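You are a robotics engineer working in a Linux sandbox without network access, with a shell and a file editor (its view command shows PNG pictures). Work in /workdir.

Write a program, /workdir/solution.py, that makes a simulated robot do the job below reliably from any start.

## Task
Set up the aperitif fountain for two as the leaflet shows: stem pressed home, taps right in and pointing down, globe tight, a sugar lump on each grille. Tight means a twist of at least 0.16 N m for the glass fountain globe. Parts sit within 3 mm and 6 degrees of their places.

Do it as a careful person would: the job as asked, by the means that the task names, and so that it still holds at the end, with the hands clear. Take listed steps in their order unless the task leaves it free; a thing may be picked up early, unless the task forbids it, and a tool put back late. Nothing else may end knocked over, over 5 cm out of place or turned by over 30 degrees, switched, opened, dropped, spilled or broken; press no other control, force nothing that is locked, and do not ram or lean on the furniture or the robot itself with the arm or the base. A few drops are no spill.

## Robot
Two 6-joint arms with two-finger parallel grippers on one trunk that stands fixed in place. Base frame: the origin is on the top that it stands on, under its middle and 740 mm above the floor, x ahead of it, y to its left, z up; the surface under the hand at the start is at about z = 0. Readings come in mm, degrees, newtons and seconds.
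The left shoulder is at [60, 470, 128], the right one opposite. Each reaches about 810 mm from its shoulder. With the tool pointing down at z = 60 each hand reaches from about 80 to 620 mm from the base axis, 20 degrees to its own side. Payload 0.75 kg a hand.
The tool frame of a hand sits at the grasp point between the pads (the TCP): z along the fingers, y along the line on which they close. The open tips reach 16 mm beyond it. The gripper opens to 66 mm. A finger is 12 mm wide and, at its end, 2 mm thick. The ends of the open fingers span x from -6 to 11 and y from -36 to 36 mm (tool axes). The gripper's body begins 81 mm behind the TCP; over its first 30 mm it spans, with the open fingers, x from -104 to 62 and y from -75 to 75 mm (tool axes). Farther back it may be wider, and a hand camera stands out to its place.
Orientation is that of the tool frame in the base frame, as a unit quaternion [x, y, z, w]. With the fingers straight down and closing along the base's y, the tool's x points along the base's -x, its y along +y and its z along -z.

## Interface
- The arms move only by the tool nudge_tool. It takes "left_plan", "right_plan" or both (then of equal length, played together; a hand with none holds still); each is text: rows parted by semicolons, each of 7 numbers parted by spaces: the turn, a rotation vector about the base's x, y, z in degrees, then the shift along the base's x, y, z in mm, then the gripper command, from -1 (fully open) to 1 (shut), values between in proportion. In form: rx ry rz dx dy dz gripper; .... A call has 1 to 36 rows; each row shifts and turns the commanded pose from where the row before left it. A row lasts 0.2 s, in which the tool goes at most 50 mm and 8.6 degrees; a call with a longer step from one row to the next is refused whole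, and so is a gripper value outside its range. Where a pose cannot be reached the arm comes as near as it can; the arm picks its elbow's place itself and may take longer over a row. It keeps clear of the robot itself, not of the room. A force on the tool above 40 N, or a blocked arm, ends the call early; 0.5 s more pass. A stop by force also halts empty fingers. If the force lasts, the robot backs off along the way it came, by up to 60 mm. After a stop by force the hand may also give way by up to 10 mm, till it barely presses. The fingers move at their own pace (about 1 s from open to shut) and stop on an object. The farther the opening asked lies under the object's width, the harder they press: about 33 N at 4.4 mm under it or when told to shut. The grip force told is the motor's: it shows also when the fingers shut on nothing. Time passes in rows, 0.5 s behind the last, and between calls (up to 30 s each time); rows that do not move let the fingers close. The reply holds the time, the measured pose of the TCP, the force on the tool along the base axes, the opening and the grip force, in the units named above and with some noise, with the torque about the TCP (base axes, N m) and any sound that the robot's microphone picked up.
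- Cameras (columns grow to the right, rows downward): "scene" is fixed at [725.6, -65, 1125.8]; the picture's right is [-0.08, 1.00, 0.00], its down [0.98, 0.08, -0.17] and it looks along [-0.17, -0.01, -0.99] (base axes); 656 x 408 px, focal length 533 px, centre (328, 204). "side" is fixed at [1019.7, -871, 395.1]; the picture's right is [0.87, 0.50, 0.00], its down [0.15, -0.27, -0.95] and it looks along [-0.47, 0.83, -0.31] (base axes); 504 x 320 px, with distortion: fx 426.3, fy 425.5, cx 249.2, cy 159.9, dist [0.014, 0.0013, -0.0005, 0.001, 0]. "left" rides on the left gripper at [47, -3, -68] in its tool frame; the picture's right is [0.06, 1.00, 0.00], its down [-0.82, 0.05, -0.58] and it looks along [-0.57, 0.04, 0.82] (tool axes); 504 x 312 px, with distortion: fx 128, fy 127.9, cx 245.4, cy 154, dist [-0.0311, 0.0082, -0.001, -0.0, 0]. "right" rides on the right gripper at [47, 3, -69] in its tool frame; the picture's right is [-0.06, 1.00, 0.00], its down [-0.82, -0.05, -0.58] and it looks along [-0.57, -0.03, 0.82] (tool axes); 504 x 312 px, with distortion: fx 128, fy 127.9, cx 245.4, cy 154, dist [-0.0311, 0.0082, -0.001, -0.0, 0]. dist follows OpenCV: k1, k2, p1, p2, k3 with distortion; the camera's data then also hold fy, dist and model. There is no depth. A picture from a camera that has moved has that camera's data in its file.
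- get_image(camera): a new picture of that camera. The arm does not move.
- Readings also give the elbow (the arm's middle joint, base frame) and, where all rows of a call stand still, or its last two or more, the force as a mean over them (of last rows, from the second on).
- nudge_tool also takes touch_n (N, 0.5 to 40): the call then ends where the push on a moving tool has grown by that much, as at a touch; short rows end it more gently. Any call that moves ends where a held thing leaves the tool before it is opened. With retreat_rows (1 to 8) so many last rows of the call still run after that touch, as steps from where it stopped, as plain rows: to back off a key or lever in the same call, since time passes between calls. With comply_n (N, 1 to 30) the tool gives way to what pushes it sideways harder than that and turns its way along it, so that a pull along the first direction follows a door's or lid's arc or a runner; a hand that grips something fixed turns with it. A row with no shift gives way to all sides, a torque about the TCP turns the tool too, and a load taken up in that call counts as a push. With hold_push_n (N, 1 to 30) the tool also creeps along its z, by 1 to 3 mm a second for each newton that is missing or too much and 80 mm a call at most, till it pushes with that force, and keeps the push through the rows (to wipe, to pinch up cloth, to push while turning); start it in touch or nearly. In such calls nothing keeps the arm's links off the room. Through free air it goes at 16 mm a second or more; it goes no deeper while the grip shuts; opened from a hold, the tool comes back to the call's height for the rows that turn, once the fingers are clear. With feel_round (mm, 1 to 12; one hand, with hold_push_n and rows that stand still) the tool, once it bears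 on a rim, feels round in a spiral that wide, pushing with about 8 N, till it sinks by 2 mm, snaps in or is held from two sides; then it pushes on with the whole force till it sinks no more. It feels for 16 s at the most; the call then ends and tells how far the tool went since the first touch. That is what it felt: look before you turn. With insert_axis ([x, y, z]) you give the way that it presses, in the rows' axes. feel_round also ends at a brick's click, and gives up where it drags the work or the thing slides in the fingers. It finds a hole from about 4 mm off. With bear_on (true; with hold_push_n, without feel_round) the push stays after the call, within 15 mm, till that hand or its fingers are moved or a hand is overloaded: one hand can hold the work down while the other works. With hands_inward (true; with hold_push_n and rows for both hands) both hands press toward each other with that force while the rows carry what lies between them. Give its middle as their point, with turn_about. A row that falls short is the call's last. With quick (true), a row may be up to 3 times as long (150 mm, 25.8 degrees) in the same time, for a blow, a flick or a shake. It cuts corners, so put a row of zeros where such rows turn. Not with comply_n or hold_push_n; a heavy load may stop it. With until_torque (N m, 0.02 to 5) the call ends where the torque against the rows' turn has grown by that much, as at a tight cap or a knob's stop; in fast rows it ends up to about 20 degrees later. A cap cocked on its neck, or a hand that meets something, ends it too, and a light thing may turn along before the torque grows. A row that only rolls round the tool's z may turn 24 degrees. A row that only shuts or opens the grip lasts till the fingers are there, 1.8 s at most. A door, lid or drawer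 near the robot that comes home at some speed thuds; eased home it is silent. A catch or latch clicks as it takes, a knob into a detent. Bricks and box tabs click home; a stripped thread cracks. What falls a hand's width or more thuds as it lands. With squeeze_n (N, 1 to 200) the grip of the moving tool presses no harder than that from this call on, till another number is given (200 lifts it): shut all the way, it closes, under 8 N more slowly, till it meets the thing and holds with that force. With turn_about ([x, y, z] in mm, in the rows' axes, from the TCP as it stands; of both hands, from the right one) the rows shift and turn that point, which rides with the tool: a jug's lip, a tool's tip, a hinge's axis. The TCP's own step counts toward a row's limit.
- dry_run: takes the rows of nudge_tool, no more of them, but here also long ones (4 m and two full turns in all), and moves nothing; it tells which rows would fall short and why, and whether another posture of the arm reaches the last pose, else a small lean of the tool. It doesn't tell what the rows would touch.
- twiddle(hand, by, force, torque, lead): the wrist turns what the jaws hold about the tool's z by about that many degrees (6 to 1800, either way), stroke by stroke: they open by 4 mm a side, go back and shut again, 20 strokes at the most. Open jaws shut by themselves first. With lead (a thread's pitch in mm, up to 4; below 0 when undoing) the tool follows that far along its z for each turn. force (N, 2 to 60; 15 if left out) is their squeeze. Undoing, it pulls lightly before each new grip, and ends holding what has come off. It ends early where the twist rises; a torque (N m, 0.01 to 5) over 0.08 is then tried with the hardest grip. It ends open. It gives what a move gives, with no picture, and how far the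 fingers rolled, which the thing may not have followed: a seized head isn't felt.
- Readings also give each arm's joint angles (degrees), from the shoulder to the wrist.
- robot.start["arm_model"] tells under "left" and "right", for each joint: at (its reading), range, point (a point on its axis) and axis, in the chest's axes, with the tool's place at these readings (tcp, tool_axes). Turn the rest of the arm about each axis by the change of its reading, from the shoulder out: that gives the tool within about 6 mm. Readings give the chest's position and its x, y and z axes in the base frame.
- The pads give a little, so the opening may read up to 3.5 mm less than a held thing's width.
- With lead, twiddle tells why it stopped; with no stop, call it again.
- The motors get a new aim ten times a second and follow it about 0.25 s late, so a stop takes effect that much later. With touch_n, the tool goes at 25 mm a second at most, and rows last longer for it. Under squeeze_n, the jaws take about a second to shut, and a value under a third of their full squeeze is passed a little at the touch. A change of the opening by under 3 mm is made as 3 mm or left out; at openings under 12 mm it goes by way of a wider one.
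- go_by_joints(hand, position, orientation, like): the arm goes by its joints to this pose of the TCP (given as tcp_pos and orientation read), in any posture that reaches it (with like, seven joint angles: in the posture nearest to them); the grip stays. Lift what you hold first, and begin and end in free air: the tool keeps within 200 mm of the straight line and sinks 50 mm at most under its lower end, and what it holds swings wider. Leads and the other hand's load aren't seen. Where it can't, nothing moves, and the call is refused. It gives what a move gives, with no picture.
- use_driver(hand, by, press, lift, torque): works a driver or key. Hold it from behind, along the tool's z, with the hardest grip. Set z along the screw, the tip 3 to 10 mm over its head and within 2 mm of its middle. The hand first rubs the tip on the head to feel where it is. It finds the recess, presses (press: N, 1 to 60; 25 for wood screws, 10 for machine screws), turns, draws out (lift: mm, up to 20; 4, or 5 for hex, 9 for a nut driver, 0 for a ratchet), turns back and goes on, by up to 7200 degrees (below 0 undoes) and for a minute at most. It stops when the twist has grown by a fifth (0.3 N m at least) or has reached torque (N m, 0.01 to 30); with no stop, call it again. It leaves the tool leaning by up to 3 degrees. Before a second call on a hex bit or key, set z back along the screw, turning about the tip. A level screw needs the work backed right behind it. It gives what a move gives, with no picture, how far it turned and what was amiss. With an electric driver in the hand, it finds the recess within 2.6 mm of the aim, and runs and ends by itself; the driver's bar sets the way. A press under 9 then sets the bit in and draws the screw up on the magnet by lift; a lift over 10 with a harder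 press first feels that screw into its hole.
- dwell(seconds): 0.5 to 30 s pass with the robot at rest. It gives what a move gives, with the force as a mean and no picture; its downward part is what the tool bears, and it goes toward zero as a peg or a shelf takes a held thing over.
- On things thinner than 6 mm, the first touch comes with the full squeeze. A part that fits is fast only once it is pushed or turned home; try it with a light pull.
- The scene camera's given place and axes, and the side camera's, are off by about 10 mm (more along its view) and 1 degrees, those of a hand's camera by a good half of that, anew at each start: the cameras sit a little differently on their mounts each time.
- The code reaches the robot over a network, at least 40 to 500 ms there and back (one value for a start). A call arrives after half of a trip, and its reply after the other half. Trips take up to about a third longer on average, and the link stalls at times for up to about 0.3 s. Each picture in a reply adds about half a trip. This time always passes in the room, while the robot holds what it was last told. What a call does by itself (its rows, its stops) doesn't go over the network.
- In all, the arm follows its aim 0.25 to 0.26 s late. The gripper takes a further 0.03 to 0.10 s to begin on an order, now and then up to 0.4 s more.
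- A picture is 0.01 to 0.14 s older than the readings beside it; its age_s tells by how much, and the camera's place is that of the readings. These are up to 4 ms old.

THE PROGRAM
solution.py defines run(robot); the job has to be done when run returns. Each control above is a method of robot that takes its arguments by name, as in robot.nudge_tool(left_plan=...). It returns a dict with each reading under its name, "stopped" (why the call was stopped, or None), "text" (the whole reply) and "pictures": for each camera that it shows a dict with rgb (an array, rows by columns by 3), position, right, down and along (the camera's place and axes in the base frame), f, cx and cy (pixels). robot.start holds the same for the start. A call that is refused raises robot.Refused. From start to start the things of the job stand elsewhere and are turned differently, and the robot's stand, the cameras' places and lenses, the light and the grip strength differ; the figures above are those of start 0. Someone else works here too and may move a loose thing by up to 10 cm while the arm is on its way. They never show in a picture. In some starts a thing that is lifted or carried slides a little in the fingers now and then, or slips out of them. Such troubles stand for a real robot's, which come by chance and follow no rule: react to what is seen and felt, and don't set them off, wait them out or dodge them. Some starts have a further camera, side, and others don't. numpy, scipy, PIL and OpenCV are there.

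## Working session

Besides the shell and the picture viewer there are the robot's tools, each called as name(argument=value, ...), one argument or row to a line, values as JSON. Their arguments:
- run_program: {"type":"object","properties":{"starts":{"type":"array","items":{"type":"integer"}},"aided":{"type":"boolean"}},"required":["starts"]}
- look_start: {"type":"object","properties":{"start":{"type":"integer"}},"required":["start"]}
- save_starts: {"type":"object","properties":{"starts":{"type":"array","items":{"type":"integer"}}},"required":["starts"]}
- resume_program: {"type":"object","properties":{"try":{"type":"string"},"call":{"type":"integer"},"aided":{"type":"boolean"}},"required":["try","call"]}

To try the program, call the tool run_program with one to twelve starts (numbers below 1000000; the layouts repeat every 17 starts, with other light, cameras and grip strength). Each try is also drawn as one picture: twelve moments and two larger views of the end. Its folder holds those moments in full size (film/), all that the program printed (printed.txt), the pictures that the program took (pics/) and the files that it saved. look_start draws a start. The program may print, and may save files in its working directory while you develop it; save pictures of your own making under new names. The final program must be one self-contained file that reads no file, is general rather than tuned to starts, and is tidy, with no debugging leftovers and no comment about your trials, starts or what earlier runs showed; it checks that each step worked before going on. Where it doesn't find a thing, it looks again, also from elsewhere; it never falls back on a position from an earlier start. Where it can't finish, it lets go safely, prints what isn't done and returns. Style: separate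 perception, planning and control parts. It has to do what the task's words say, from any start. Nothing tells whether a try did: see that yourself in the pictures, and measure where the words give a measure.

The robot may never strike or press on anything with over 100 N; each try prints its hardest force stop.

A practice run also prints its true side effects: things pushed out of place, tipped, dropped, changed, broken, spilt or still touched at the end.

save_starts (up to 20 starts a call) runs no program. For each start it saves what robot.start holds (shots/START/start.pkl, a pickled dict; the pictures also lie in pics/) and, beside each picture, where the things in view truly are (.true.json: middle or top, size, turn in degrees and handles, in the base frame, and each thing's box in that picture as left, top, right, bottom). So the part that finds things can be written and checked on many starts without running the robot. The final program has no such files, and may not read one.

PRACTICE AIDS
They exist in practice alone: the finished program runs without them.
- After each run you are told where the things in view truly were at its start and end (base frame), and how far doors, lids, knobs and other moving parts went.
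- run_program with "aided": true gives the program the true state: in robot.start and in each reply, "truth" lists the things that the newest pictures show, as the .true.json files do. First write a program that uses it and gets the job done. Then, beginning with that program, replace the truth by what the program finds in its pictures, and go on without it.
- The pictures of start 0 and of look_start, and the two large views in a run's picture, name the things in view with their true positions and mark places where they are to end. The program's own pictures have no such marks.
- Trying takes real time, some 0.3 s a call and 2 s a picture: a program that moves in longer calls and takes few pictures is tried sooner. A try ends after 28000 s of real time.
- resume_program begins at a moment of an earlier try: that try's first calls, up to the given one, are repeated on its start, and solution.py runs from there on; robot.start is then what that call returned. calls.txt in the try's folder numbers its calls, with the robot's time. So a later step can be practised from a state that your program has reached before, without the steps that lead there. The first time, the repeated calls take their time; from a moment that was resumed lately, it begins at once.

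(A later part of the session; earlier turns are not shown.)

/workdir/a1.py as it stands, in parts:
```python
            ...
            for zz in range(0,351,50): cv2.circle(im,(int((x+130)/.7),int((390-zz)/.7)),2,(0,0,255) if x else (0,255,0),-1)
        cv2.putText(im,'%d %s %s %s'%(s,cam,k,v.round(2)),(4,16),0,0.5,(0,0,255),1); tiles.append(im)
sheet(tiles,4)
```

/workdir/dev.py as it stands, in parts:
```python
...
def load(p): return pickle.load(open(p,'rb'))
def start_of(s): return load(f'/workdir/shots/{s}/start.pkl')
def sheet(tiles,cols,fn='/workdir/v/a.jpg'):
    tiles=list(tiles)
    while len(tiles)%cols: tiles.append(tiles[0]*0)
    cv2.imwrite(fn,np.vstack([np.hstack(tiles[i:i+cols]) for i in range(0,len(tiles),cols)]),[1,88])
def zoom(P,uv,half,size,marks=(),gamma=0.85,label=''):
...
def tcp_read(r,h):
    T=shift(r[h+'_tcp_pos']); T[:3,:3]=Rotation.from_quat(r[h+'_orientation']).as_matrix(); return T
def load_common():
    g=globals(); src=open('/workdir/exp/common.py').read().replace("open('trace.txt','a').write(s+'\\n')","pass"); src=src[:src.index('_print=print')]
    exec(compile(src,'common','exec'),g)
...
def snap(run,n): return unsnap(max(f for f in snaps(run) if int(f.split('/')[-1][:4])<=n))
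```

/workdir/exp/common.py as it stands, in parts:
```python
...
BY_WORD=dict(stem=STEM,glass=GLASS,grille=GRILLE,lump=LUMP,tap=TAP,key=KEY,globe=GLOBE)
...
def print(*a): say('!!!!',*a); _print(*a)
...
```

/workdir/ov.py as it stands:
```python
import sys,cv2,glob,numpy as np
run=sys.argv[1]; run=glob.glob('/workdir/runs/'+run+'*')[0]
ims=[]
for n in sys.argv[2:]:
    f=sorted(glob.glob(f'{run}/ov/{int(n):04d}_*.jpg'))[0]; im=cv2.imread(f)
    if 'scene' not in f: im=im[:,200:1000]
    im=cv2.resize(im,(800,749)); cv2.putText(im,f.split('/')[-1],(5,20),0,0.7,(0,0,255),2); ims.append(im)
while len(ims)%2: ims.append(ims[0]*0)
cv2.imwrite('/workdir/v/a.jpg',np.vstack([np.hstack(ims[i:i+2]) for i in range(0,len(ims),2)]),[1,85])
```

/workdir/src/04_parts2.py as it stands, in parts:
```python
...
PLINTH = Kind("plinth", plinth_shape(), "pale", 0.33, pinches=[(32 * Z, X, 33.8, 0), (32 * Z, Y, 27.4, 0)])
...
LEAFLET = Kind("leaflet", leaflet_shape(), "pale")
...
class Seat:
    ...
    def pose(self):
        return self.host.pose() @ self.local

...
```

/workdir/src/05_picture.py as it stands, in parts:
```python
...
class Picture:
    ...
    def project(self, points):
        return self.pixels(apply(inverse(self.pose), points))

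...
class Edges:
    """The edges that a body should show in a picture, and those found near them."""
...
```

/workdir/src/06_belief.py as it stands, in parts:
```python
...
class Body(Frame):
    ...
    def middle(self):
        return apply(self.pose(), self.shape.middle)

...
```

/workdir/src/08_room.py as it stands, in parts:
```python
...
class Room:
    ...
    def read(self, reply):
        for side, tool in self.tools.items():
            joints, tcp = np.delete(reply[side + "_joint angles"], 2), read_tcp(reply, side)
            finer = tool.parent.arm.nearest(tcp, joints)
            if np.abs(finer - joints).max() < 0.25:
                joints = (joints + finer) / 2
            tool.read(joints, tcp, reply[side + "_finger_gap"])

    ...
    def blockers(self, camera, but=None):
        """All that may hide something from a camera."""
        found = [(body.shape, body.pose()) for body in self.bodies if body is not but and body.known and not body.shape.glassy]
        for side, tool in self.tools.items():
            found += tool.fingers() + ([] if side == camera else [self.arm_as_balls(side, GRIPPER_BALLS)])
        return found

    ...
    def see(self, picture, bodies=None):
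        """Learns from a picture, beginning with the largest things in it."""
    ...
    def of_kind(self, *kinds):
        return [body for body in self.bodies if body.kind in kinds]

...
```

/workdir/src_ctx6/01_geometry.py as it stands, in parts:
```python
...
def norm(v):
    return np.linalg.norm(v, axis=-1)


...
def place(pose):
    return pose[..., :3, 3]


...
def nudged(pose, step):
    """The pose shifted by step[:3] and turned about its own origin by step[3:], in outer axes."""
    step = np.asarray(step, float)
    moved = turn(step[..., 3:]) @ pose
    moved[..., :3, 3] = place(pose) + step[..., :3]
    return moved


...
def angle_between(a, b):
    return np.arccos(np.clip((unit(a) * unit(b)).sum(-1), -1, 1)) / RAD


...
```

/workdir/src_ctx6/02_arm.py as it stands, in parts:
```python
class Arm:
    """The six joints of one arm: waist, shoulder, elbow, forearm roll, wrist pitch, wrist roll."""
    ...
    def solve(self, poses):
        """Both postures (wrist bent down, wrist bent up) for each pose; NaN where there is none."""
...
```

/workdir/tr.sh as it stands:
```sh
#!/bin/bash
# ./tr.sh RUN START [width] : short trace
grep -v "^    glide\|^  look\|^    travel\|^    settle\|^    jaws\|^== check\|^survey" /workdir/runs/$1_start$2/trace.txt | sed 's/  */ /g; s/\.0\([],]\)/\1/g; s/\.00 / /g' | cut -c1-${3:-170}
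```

```bash
cd /workdir && ./tr.sh 023 0 | sed -n 18,75p | cut -c1-140; grep -n "look" runs/023_start0/trace.txt | sed -n 32,50p | cut -c1-150
```

```text
choose glass right cost 0 width 51.70 tilt 60.03 xup 0.87
lifted 86 glass [-0.8 -1.1 -0.3 -0.9 0.5 0.2] 0.48 [578, -512, 90] -8 12 est [ 572.2 -512.86 94.54] -149.17 12.14
 measured 98 [555, -39, 67] 130 7 est [548.12 -43.7 70.99] -5.32 1.56
 pressed 105 left 8.40 push 1.50 
 measured 109 [556, -40, 67] 131 6 est [549.28 -43.19 70.42] -4.72 2.83
 pressed 113 left 7.90 push 1.50 
 measured 117 [556, -40, 66] 131 5 est [549.3 -44.76 70.07] -4.56 1.33
 pressed 123 left 8.28 push 1.50 
 measured 127 [554, -40, 67] 131 3 est [547.77 -45.3 70.71] -4.11 1.48
 pressed 131 left 7.85 push 1.50 
 measured 136 [555, -40, 67] 131 4 est [548.99 -43.87 70.52] -3.88 0.85
 pressed 144 left 8.12 push 1.50 
 measured 148 [557, -42, 67] 131 2 est [550.28 -45.25 70.57] -3.93 0.95
 pressed 152 left 8.05 push 1.50 
 measured 156 [555, -41, 67] 131 1 est [548.99 -44.78 70.43] -4.15 0.46
 pressed 163 left 8.08 push 1.50 
 measured 167 [555, -43, 67] 131 1 est [549.38 -46.5 70.67] -4.35 1.53
 pressed 174 left 8.48 push 1.50 
 measured 179 [555, -42, 67] 131 1 est [548.63 -45.5 70.6 ] -4.28 0.52
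 pressed 186 left 2.29 push 1.50 
 measured 190 [555, -44, 62] 131 2 est [547.8 -46.53 65.71] -4.32 2.78
 pressed 197 left 8.32 push 1.50 
 measured 201 [555, -44, 67] 131 5 est [548.66 -44.57 68.71] -4.83 2.29
 pressed 207 left 2.03 push 1.50 
 measured 211 [557, -45, 68] 131 3 est [549.93 -46.24 70.38] -3.79 0.82
 pressed 218 left 6.39 push 1.50 
 measured 223 [555, -43, 70] 131 2 est [549.35 -44.33 72.96] -4.36 0.22
 pressed 230 left 8.49 push 1.50 
 measured 234 [556, -44, 67] 130 3 est [549.74 -45.27 69.57] -4.72 0.43
 pressed 242 left 4.56 push 1.50 
 measured 246 [555, -44, 63] 130 3 est [548.51 -45.24 66.53] -4.58 0.76
 pressed 253 left 8.45 push 1.50 
!!!! Trouble: the glass does not go in.
 pressed 264 left 11.40 push 1.50 
put down 267 [288, -349, 59] 135 3 est [ 280.86 -351.74 46.42] -0.15 0.41
 fit 273 glass False None [263, -290, 41] 133 0 est [ 280.29 -351.44 46.44] -0.16 0.42
 fit 279 glass True 0.45 [263, -290, 41] 133 0 est [ 257.23 -289.07 40.99] -4.64 1.53
 fit 279 globe True 0.66 [331, -225, 43] -145 55 est [ 326.32 -224.13 44.95] -2.88 54.74
choose glass right cost 0 width 51.70 tilt 59.98 xup 0.87
lifted 290 glass [-0.4 4.2 -0.6 -1.5 0. -0.4] 0.48 [261, -287, 86] 134 0 est [ 254.28 -287.88 88.41] -78.40 1.17
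 # 291 ["right hand out of reach, approached as far as the arm can: row 9 (row 9: the arm would meet the robot's body; short by 18.0 mm and 
 # 292 ['stops so far: 1, the hardest at 40 N', 'stopped in row 27 (right hand): the force on the tool passed its limit at 40 N (the reading
!!!! Trouble: the right arm met something on its way.
 # 293 ['stops so far: 1, the hardest at 40 N']
 # 294 ['stops so far: 1, the hardest at 40 N']
 # 295 ['stops so far: 1, the hardest at 40 N']
 # 296 ['stops so far: 1, the hardest at 40 N']
 # 297 ['stops so far: 1, the hardest at 40 N']
 # 299 ['stops so far: 1, the hardest at 40 N']
 # 300 ['stops so far: 1, the hardest at 40 N']
 # 301 ['stops so far: 1, the hardest at 40 N']
 # 302 ['stops so far: 1, the hardest at 40 N']
 # 303 ['stops so far: 1, the hardest at 40 N']
 pressed 303 left -0.29 push 0 
 # 304 ['stops so far: 1, the hardest at 40 N']
 # 305 ['stops so far: 1, the hardest at 40 N']
 # 306 ['stops so far: 1, the hardest at 40 N']
put down 306 [287, -359, 90] 168 141 est [ 278.09 -358.82 34.68] -0.28 0.66
128:  look 109 left board:0.55 board:0.91 plinth:0.64 stem:0.65 globe:0.65 glass:0.18 glass:0.04 (1.3s)
135:  look 116 right board:0.53 board:0.69 plinth:0.59 stem:0.59 glass:0.68 glass:0.22 (1.0s)
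136:  look 117 left board:0.54 board:0.77 plinth:0.64 stem:0.66 globe:0.65 glass:0.13 glass:0.06 (1.3s)
143:  look 126 right board:0.53 board:0.71 plinth:0.60 stem:0.60 glass:0.70 glass:0.20 (0.9s)
144:  look 127 left board:0.54 board:0.88 plinth:0.62 stem:0.64 globe:0.68 glass:0.12 glass:0.11 (1.2s)
152:  look 135 right board:0.53 board:0.75 plinth:0.59 stem:0.59 glass:0.68 glass:0.27 (1.0s)
153:  look 136 left board:0.38 board:0.84 plinth:0.56 stem:0.60 glass:0.17 glass:0.33 (1.4s)
161:  look 147 right board:0.54 board:0.76 plinth:0.60 stem:0.60 glass:0.69 glass:0.34 (0.8s)
162:  look 148 left board:0.39 board:0.84 plinth:0.56 stem:0.56 glass:0.18 glass:0.32 (1.2s)
169:  look 155 right board:0.53 board:0.72 plinth:0.58 stem:0.57 glass:0.70 glass:0.36 (0.8s)
170:  look 156 left board:0.36 board:0.82 plinth:0.56 stem:0.58 glass:0.15 glass:0.34 (1.1s)
177:  look 166 right board:0.54 board:0.76 plinth:0.61 stem:0.63 glass:0.68 glass:0.35 (1.0s)
178:  look 167 left board:0.39 board:0.84 plinth:0.56 stem:0.57 glass:0.27 glass:0.30 (1.3s)
186:  look 178 right board:0.50 board:0.72 plinth:0.64 stem:0.67 tap:0.27 glass:0.69 glass:0.29 (0.9s)
187:  look 179 left board:0.56 board:0.93 plinth:0.64 stem:0.62 globe:0.65 glass:0.27 glass:0.15 (1.9s)
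195:  look 189 right board:0.49 board:0.73 plinth:0.59 stem:0.61 tap:0.29 glass:0.69 glass:0.31 (0.9s)
196:  look 190 left board:0.58 board:0.94 plinth:0.63 stem:0.64 globe:0.67 glass:0.29 glass:0.14 (1.1s)
203:  look 200 right board:0.46 board:0.74 plinth:0.62 stem:0.60 tap:0.28 glass:0.61 glass:0.27 (0.8s)
204:  look 201 left board:0.58 board:0.94 plinth:0.65 stem:0.63 globe:0.65 glass:0.35 glass:0.12 (1.1s)
```

```bash
cd /workdir && grep -n "# 29[12]" runs/023_start0/trace.txt | cut -c1-900; python3 - <<'E'
import pickle,numpy as np
np.set_printoptions(precision=1,suppress=True,linewidth=200)
L=pickle.load(open('/workdir/runs/023_start0/log.pkl','rb'))
for n,name,k,r in L:
    if 288<=n<=293: print(n,name,r['right_tcp_pos'],r['right_joint angles'],r['right_elbow'],len(k.get('right_plan','').split(';')))
E
ls runs/023_start0/ov | sed -n 60,75p | tr '\n' ' '
```

```text
289:  # 291 ["right hand out of reach, approached as far as the arm can: row 9 (row 9: the arm would meet the robot's body; short by 18.0 mm and 6.0 degrees)"]
290:  # 292 ['stops so far: 1, the hardest at 40 N', 'stopped in row 27 (right hand): the force on the tool passed its limit at 40 N (the readings are from after the stop); the commanded pose is now the measured one']
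288 nudge_tool [260.8, -284.0, 71.4] [78.7, -9.1, 0.0, 160.1, -93.1, 53.5, -34.1] [62.0, -459.2, 434.1] 1
289 nudge_tool [260.3, -285.1, 116.5] [78.6, -22.2, 0.0, 157.3, -82.0, 53.8, -53.5] [47.9, -527.0, 428.0] 12
0269_scene.jpg 0271_right.jpg 0273_right.jpg 0275_scene.jpg 0277_right.jpg 0279_right.jpg 0282_right.jpg 0284_right.jpg 0290_right.jpg 0298_right.jpg 0308_scene.jpg 0310_right.jpg 0312_right.jpg 0314_right.jpg 0316_right.jpg 0318_scene.jpg Traceback (most recent call last):
  File "<stdin>", line 5, in <module>
KeyError: 'right_tcp_pos'
```

```bash
cd /workdir && python3 - <<'E'
import pickle,numpy as np
np.set_printoptions(precision=1,suppress=True,linewidth=200)
L=pickle.load(open('/workdir/runs/023_start0/log.pkl','rb'))
for n,name,k,r in L:
    if 291<=n<=293 and name!='get_image':
        print(n,name,r['right_tcp_pos'],r['right_joint angles'],r['right_elbow'],len(k.get('right_plan','').split(';')))
exec(open('/workdir/dev.py').read())
P=tcp_read([r for n,_,_,r in L if n==289][0],'right'); arm=Arm(start_of(0),'right')
for n,name,k,r in L:
    if n in(291,292):
        for i,row in enumerate(k['right_plan'].split(';')):
            v=np.array(row.split(),float); P=nudged(P,np.roll(v[:6],3))
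            if i%3==2: print(n,i+1,place(P).round(0),P[:3,2].round(2),arm.solve(P)[0].round(0))
print(arm.limits)
E
python3 ov.py 023_start0 290 298
```

```text
291 nudge_tool [249.4, -445.9, 104.2] [66.5, -17.0, 0.0, 157.8, -56.6, 79.8, -43.1] [48.0, -498.1, 432.1] 36
292 nudge_tool [370.8, -63.0, 40.7] [47.9, 31.0, 0.0, 82.8, 14.4, 58.1, -28.6] [197.9, -316.9, 355.0] 33
293 nudge_tool [371.0, -63.8, 40.5] [48.0, 30.9, 0.0, 82.8, 13.9, 58.1, -28.6] [196.9, -317.1, 355.0] 1
291 3 [ 271. -340.  100.] [ 0.85 -0.08 -0.52] [ 74. -20. 159. -75.  61. -50.]
291 6 [ 265. -408.   95.] [ 0.76 -0.41 -0.51] [ 69. -18. 159. -64.  71. -46.]
291 9 [ 238. -469.   97.] [ 0.55 -0.69 -0.47] [ 64. -16. 159. -54.  81. -42.]
291 12 [ 194. -513.  108.] [ 0.27 -0.88 -0.39] [ 59. -14. 159. -43.  91. -39.]
291 15 [ 194. -502.  106.] [ 0.12 -0.87 -0.47] [ 52. -13. 154. -39.  91. -33.]
291 18 [ 217. -482.  102.] [ 0.04 -0.8  -0.6 ] [ 45. -12. 147. -37.  87. -27.]
291 21 [ 248. -466.  103.] [ 0.01 -0.71 -0.71] [ 38. -11. 140. -34.  83. -21.]
291 24 [ 286. -458.  109.] [ 0.01 -0.6  -0.8 ] [ 31.  -9. 133. -32.  79. -14.]
291 27 [ 329. -459.  122.] [ 0.05 -0.51 -0.86] [ 23.  -8. 126. -30.  75.  -8.]
291 30 [ 373. -470.  141.] [ 0.11 -0.43 -0.9 ] [ 16.  -7. 119. -28.  71.  -1.]
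291 33 [ 417. -493.  166.] [ 0.21 -0.37 -0.91] [  9.  -5. 112. -26.  67.   5.]
291 36 [ 456. -527.  198.] [ 0.31 -0.34 -0.89] [  2.  -4. 105. -23.  63.  12.]
292 3 [ 488. -570.  235.] [ 0.42 -0.35 -0.84] [ -5.  -2.  98. -21.  59.  19.]
292 6 [ 520. -531.  224.] [ 0.45 -0.21 -0.87] [ -3.   2.  93. -13.  57.  27.]
292 9 [ 548. -469.  204.] [ 0.45 -0.04 -0.89] [ 1.  8. 89. -3. 56. 35.]
292 12 [ 568. -404.  186.] [ 0.43  0.14 -0.89] [ 5. 13. 85.  7. 56. 43.]
292 15 [ 581. -337.  170.] [ 0.39  0.3  -0.87] [ 9. 19. 81. 16. 55. 51.]
292 18 [ 586. -270.  156.] [ 0.33  0.45 -0.83] [13. 24. 76. 26. 55. 59.]
292 21 [ 585. -205.  144.] [ 0.27  0.59 -0.76] [17. 30. 72. 36. 55. 68.]
292 24 [ 578. -142.  133.] [ 0.2   0.7  -0.68] [21. 35. 68. 46. 54. 76.]
292 27 [566. -83. 123.] [ 0.13  0.8  -0.59] [25. 41. 64. 55. 54. 84.]
292 30 [554. -43. 116.] [ 0.08  0.85 -0.52] [28. 45. 60. 63. 54. 91.]
292 33 [554. -43. 122.] [ 0.08  0.86 -0.51] [28. 44. 61. 63. 54. 91.]
[[-175.  175.]
 [-104.   70.]
 [   2.  178.]
 [-175.  175.]
 [-105.  126.]
 [-175.  175.]]
```

View /workdir/runs/023_start0/film.png

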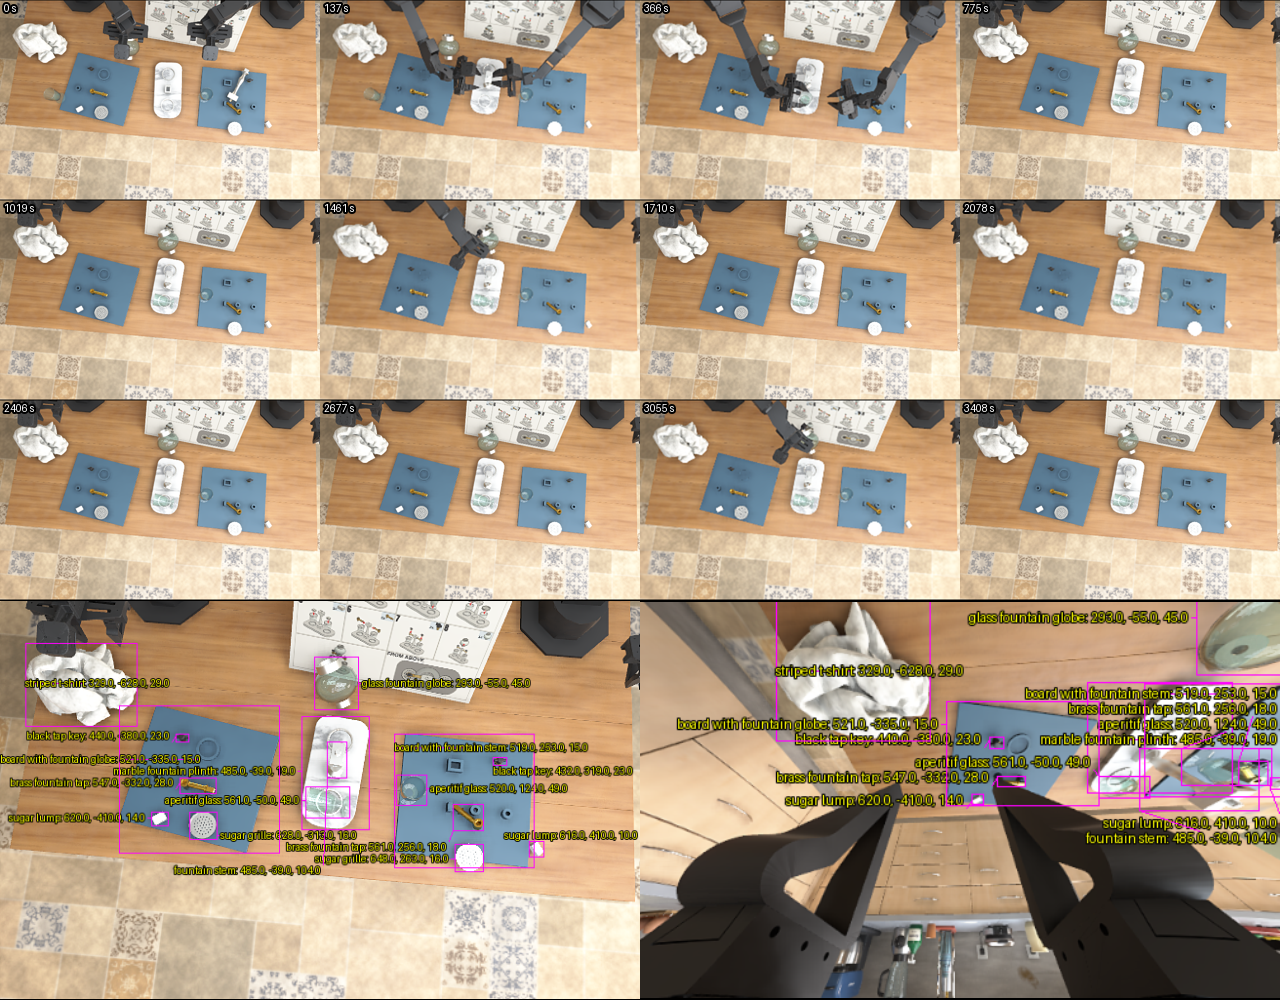

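```bash
cd /workdir && sed -n '/^inside 409/,/^lifted 435/p' runs/023_start1/trace.txt | cut -c1-170 | sed 's/  */ /g' | head -40; python3 - <<'E'
import pickle
L=pickle.load(open('/workdir/runs/023_start1/log.pkl','rb'))
for n,name,k,r in L:
    if 404<=n<=430 and 'truth' in r and name=='get_image':
        T=r['truth'] if isinstance(r['truth'],list) else r['truth']['things']
        print(n,[(t['name'][-5:],t['centre'],t['yaw'],t['tilt']) for t in T if 'size' in t and t['centre'][2]>95 and t['centre'][0]>510])
E
python3 ov.py 023_start1 404 405 415 416
```

```text
inside 409 [-0.33 -0.79 1.93 -0.18 0.01 0.39]
 glide 410 l miss [-0.5 -0.8 -0.6 -0.1 -0.1 -0. ] push 0.00 F [ 3.1 -1.8 5.9] T [ 0.11 0.14 -0.07] gap 26.70 sur [-0.18 1.43 0.16 -0.05 0.21 0.07]
 glide 411 l miss [ 0. -1.4 3. -0.5 -0.3 0. ] push 0.00 F [ 2.1 -2.4 8.1] T [ 0.08 0.1 -0.1 ] gap 26.40 sur [-0.21 1.49 0.45 -0.14 0.24 -0.06]
 pressed 411 left 3.47 push 0.00 
home 411 [-0.03 0.67 -1.53 0.53 0.16 0.04] False
 jaws 413 (35.4,) gap 35.40 grip 0.10
 glide 414 l miss [-0.2 -1.5 2.4 -0.3 -0.6 -0. ] push 0.00 F [ 5.9 -4.9 -0.2] T [-0.06 0.03 -0.01] gap 35.40 sur [-0.21 -1.21 0.26 -0.12 0.31 0.4 ]
 look 415 left board:0.35 plinth:0.51 grille:0.49 grille:0.30 stem:0.52 globe:0.34 glass:0.22 glass:0.38 lump:0.43 lump:0.54 (1.2s)
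 look 416 right board:0.64 board:0.31 plinth:0.67 grille:0.56 stem:0.58 glass:0.62 lump:0.48 (1.1s)
 travel 417 l q [ 46. 33. 66. 19. 31. -59.] miss 
 look 418 left board:0.45 plinth:0.46 grille:0.44 grille:0.27 stem:0.46 globe:0.07 glass:0.13 glass:0.18 lump:0.57 lump:0.37 (1.3s)
 travel 419 r q [19. 37. 74. 71. 64. -8.] miss 
 look 420 right board:0.63 plinth:0.67 grille:0.66 stem:0.66 glass:0.52 lump:0.38 (0.9s)
!!!! Trouble: the sugar lump does not sit right.
== checkpoint 420 recover
 travel 423 l q [ -0. -20. 99. 0. 90. -0.] miss 
 travel 424 r q [ -0. -20. 100. -0. 90. 0.] miss 
 look 425 scene board:0.72 board:0.77 plinth:0.72 grille:0.58 grille:0.63 stem:0.50 globe:0.54 tap:0.49 tap:0.51 (1.0s)
== checkpoint 425 next
 travel 426 l q [ 40. 45. 49. 35. 48. -51.] miss [-0.5 -0.4 3.3 -0.4 -0.3 -0.4]
 look 427 left board:0.36 plinth:0.53 grille:0.53 grille:0.28 stem:0.49 globe:0.28 glass:0.19 glass:0.37 lump:0.46 lump:0.49 (0.9s)
 glide 428 l miss [ 0.3 1.1 -2.4 0.1 0.1 0. ] push 0.00 F [-5.8 4.4 -2.6] T [-0.07 -0.05 0.03] gap 41.40 sur [ 0.12 0.57 -0.36 -0.26 0.1 0.28]
 look 429 left board:0.31 plinth:0.51 grille:0.52 grille:0.27 stem:0.44 globe:0.22 glass:0.20 glass:0.22 lump:0.48 lump:0.75 (1.2s)
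 settle 431 l 0.7 [ 0.3 -0.7 -0.1 -0.6 -0.4 0.2]
 glide 432 l miss [-0.7 0.5 -0.6 -0.1 0.1 -0. ] push 0.00 F [-2.9 4. 0.1] T [-0.06 -0.02 -0.02] gap 41.40 sur [ 0.14 0.76 -0.76 -0.31 0.4 0.35]
 settle 432 l 1.0 [-0.7 0.5 -0.6 -0.1 0.1 -0. ]
 jaws 433 (0, 8) gap 26.70 grip 7.60
 glide 434 l miss [-0.1 -0.1 -3.2 0.1 0. -0.1] push 0.00 F [-7.7 6.4 -1.4] T [-0.08 -0.07 0.01] gap 26.70 sur [ 0.06 1.54 -1.28 -0.36 0.55 0.7 ]
 look 435 left board:0.25 plinth:0.55 grille:0.56 grille:0.40 stem:0.45 globe:0.33 glass:0.23 lump:0.53 lump:0.77 (1.1s)
lifted 435 lump [-0.4 -0.4 2.7 -3.4 -2.4 0. ] 0.77 [534.0, -62.0, 122.0] 15.00 0 est [526.93 -56.56 121.05] -165.61 9.72
404 [('rille', [537.0, -61.0, 103.0], 178.0, 0), (' lump', [537.0, -61.0, 120.0], 18.0, 1)]
405 [('rille', [537.0, -61.0, 103.0], 178.0, 0), (' lump', [537.0, -61.0, 120.0], 18.0, 1)]
415 [('rille', [538.0, -61.0, 103.0], 178.0, 0), (' lump', [537.0, -61.0, 110.0], 18.0, 0)]
416 [('rille', [538.0, -61.0, 103.0], 178.0, 0), (' lump', [537.0, -61.0, 110.0], 18.0, 0)]
418 [('rille', [538.0, -61.0, 103.0], 178.0, 0), (' lump', [537.0, -61.0, 110.0], 18.0, 0)]
420 [('rille', [538.0, -61.0, 103.0], 178.0, 0), (' lump', [537.0, -61.0, 110.0], 18.0, 0)]
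425 [('rille', [538.0, -61.0, 103.0], 178.0, 0), (' lump', [537.0, -61.0, 110.0], 18.0, 0)]
427 [('rille', [538.0, -61.0, 103.0], 178.0, 0), (' lump', [537.0, -61.0, 110.0], 18.0, 0)]
429 [('rille', [538.0, -61.0, 103.0], 178.0, 0), (' lump', [537.0, -61.0, 110.0], 18.0, 0)]
```

```bash
cd /workdir && export OMP_NUM_THREADS=1; cat > zz.py <<'E'
# python3 zz.py KIND half run:n ... : zoom on the body of that kind nearest to the view axis, after the look
exec(open('/workdir/dev.py').read()); load_common()
tiles=[]; kind=BY_WORD.get(sys.argv[1],PLINTH); H=float(sys.argv[2])
for a in sys.argv[3:]:
    run,n=a.split(':'); run=run if '_' in run else run.replace('.','_start'); room,P,T=snap(run,int(n)); room.see(P); P.pose=room.cameras[P.camera].pose()
    g=min(room.of_kind(kind),key=lambda b:norm(b.middle()-place(P.pose))*(1+angle_between(b.middle()-place(P.pose),P.pose[:3,2])/60))
    uv=P.project(g.middle()); half=P.focal[0]*H/norm(g.middle()-place(P.pose))
    marks=[(Edges(P,b.shape,b.pose(),room.blockers(P.camera,b)).pixels,(0,0,255) if b is g else (0,200,0)) for b in room.bodies if b.known and b.kind is not LEAFLET]
    tiles+=[zoom(P,uv,half,340,label='%s %s %s'%(a,P.camera,g.match and round(g.match,2))),zoom(P,uv,half,340,marks)]
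sheet(tiles,4)
E
python3 zz.py lump 45 023.1:404 023.1:405 023.1:415 023.1:416 023.1:418 023.1:420 && echo ok
```

```text
ok
```

View /workdir/v/a.jpg

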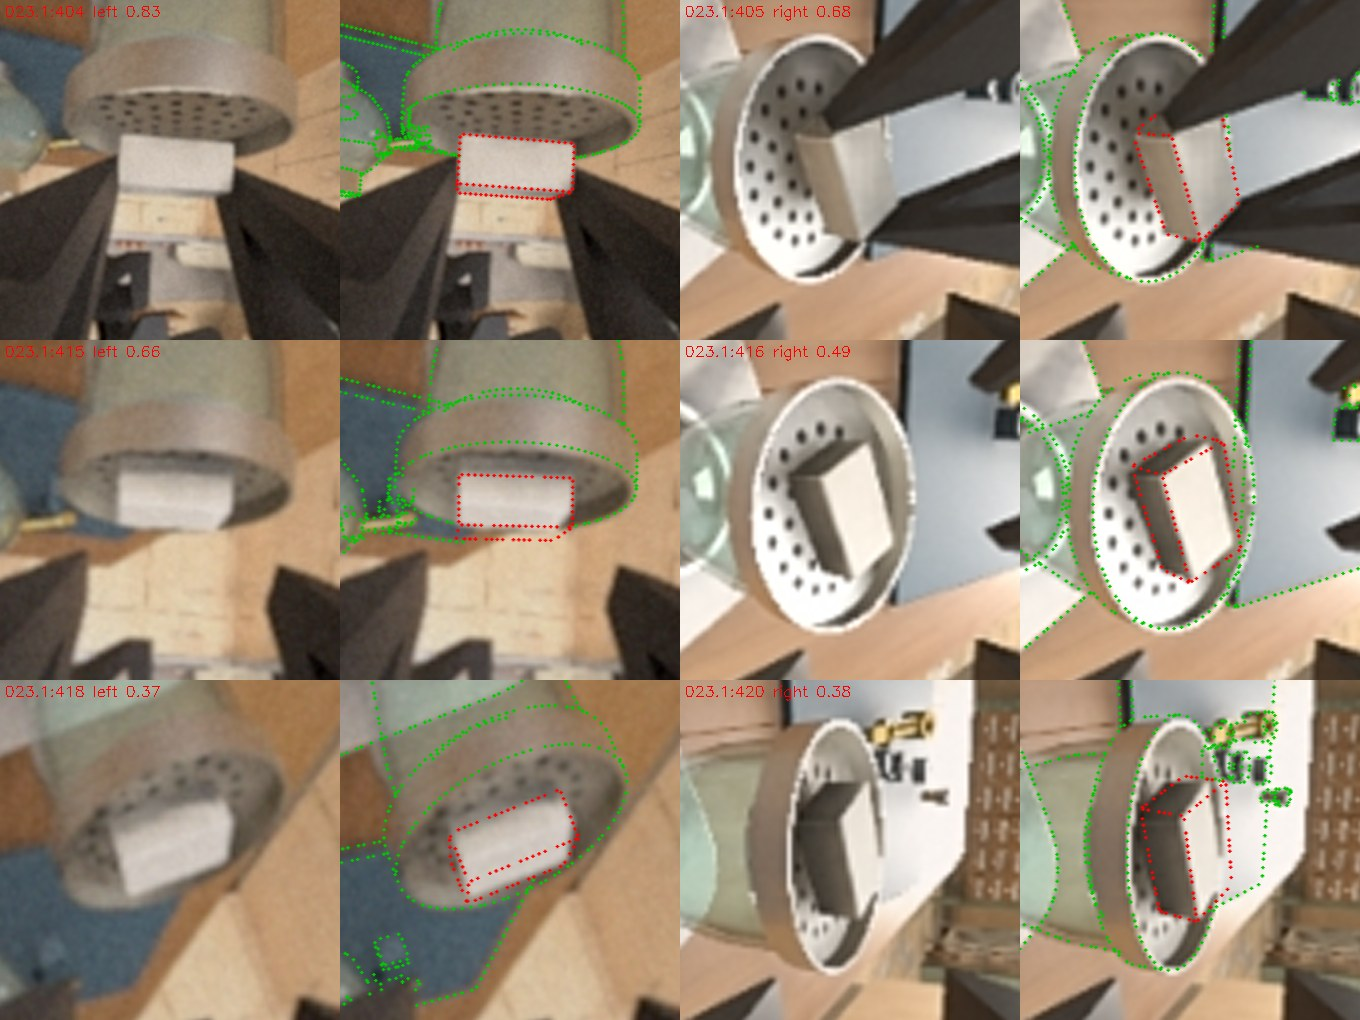

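```bash
cd /workdir && ls && wc -l src/*.py
```

```text
__pycache__
a1.py
a2.py
ba.py
build.sh
crop.py
d1.py
d2.py
d3.py
dev.py
exp
fit1.py
fit2.py
fit3.py
fit4.py
fit5.py
fit6.py
fit_finger.py
g1.py
g2.py
g3.py
g4.py
g5.py
g6.py
g7.py
g8.py
ov.py
parts_dev.py
pics
rect.py
runs
shapes_dev.py
shots
solution.py
src
src_ctx4
src_ctx6
start0
t1.py
t10.py
t2.py
t3.py
t4.py
t5.py
t6.py
t7.py
t8.py
t9.py
tools_show.py
tr.sh
v
zz.py
   131 src/01_geometry.py
    69 src/02_arm.py
   152 src/03_shape.py
   100 src/04_parts.py
   169 src/04_parts2.py
   240 src/05_picture.py
   232 src/06_belief.py
    74 src/07_search.py
    42 src/07_search2.py
   178 src/08_room.py
   123 src/09_space.py
   196 src/10_grasp.py
   205 src/11_hand.py
   514 src/12_job.py
   129 src/kin0.py
  2554 total
```

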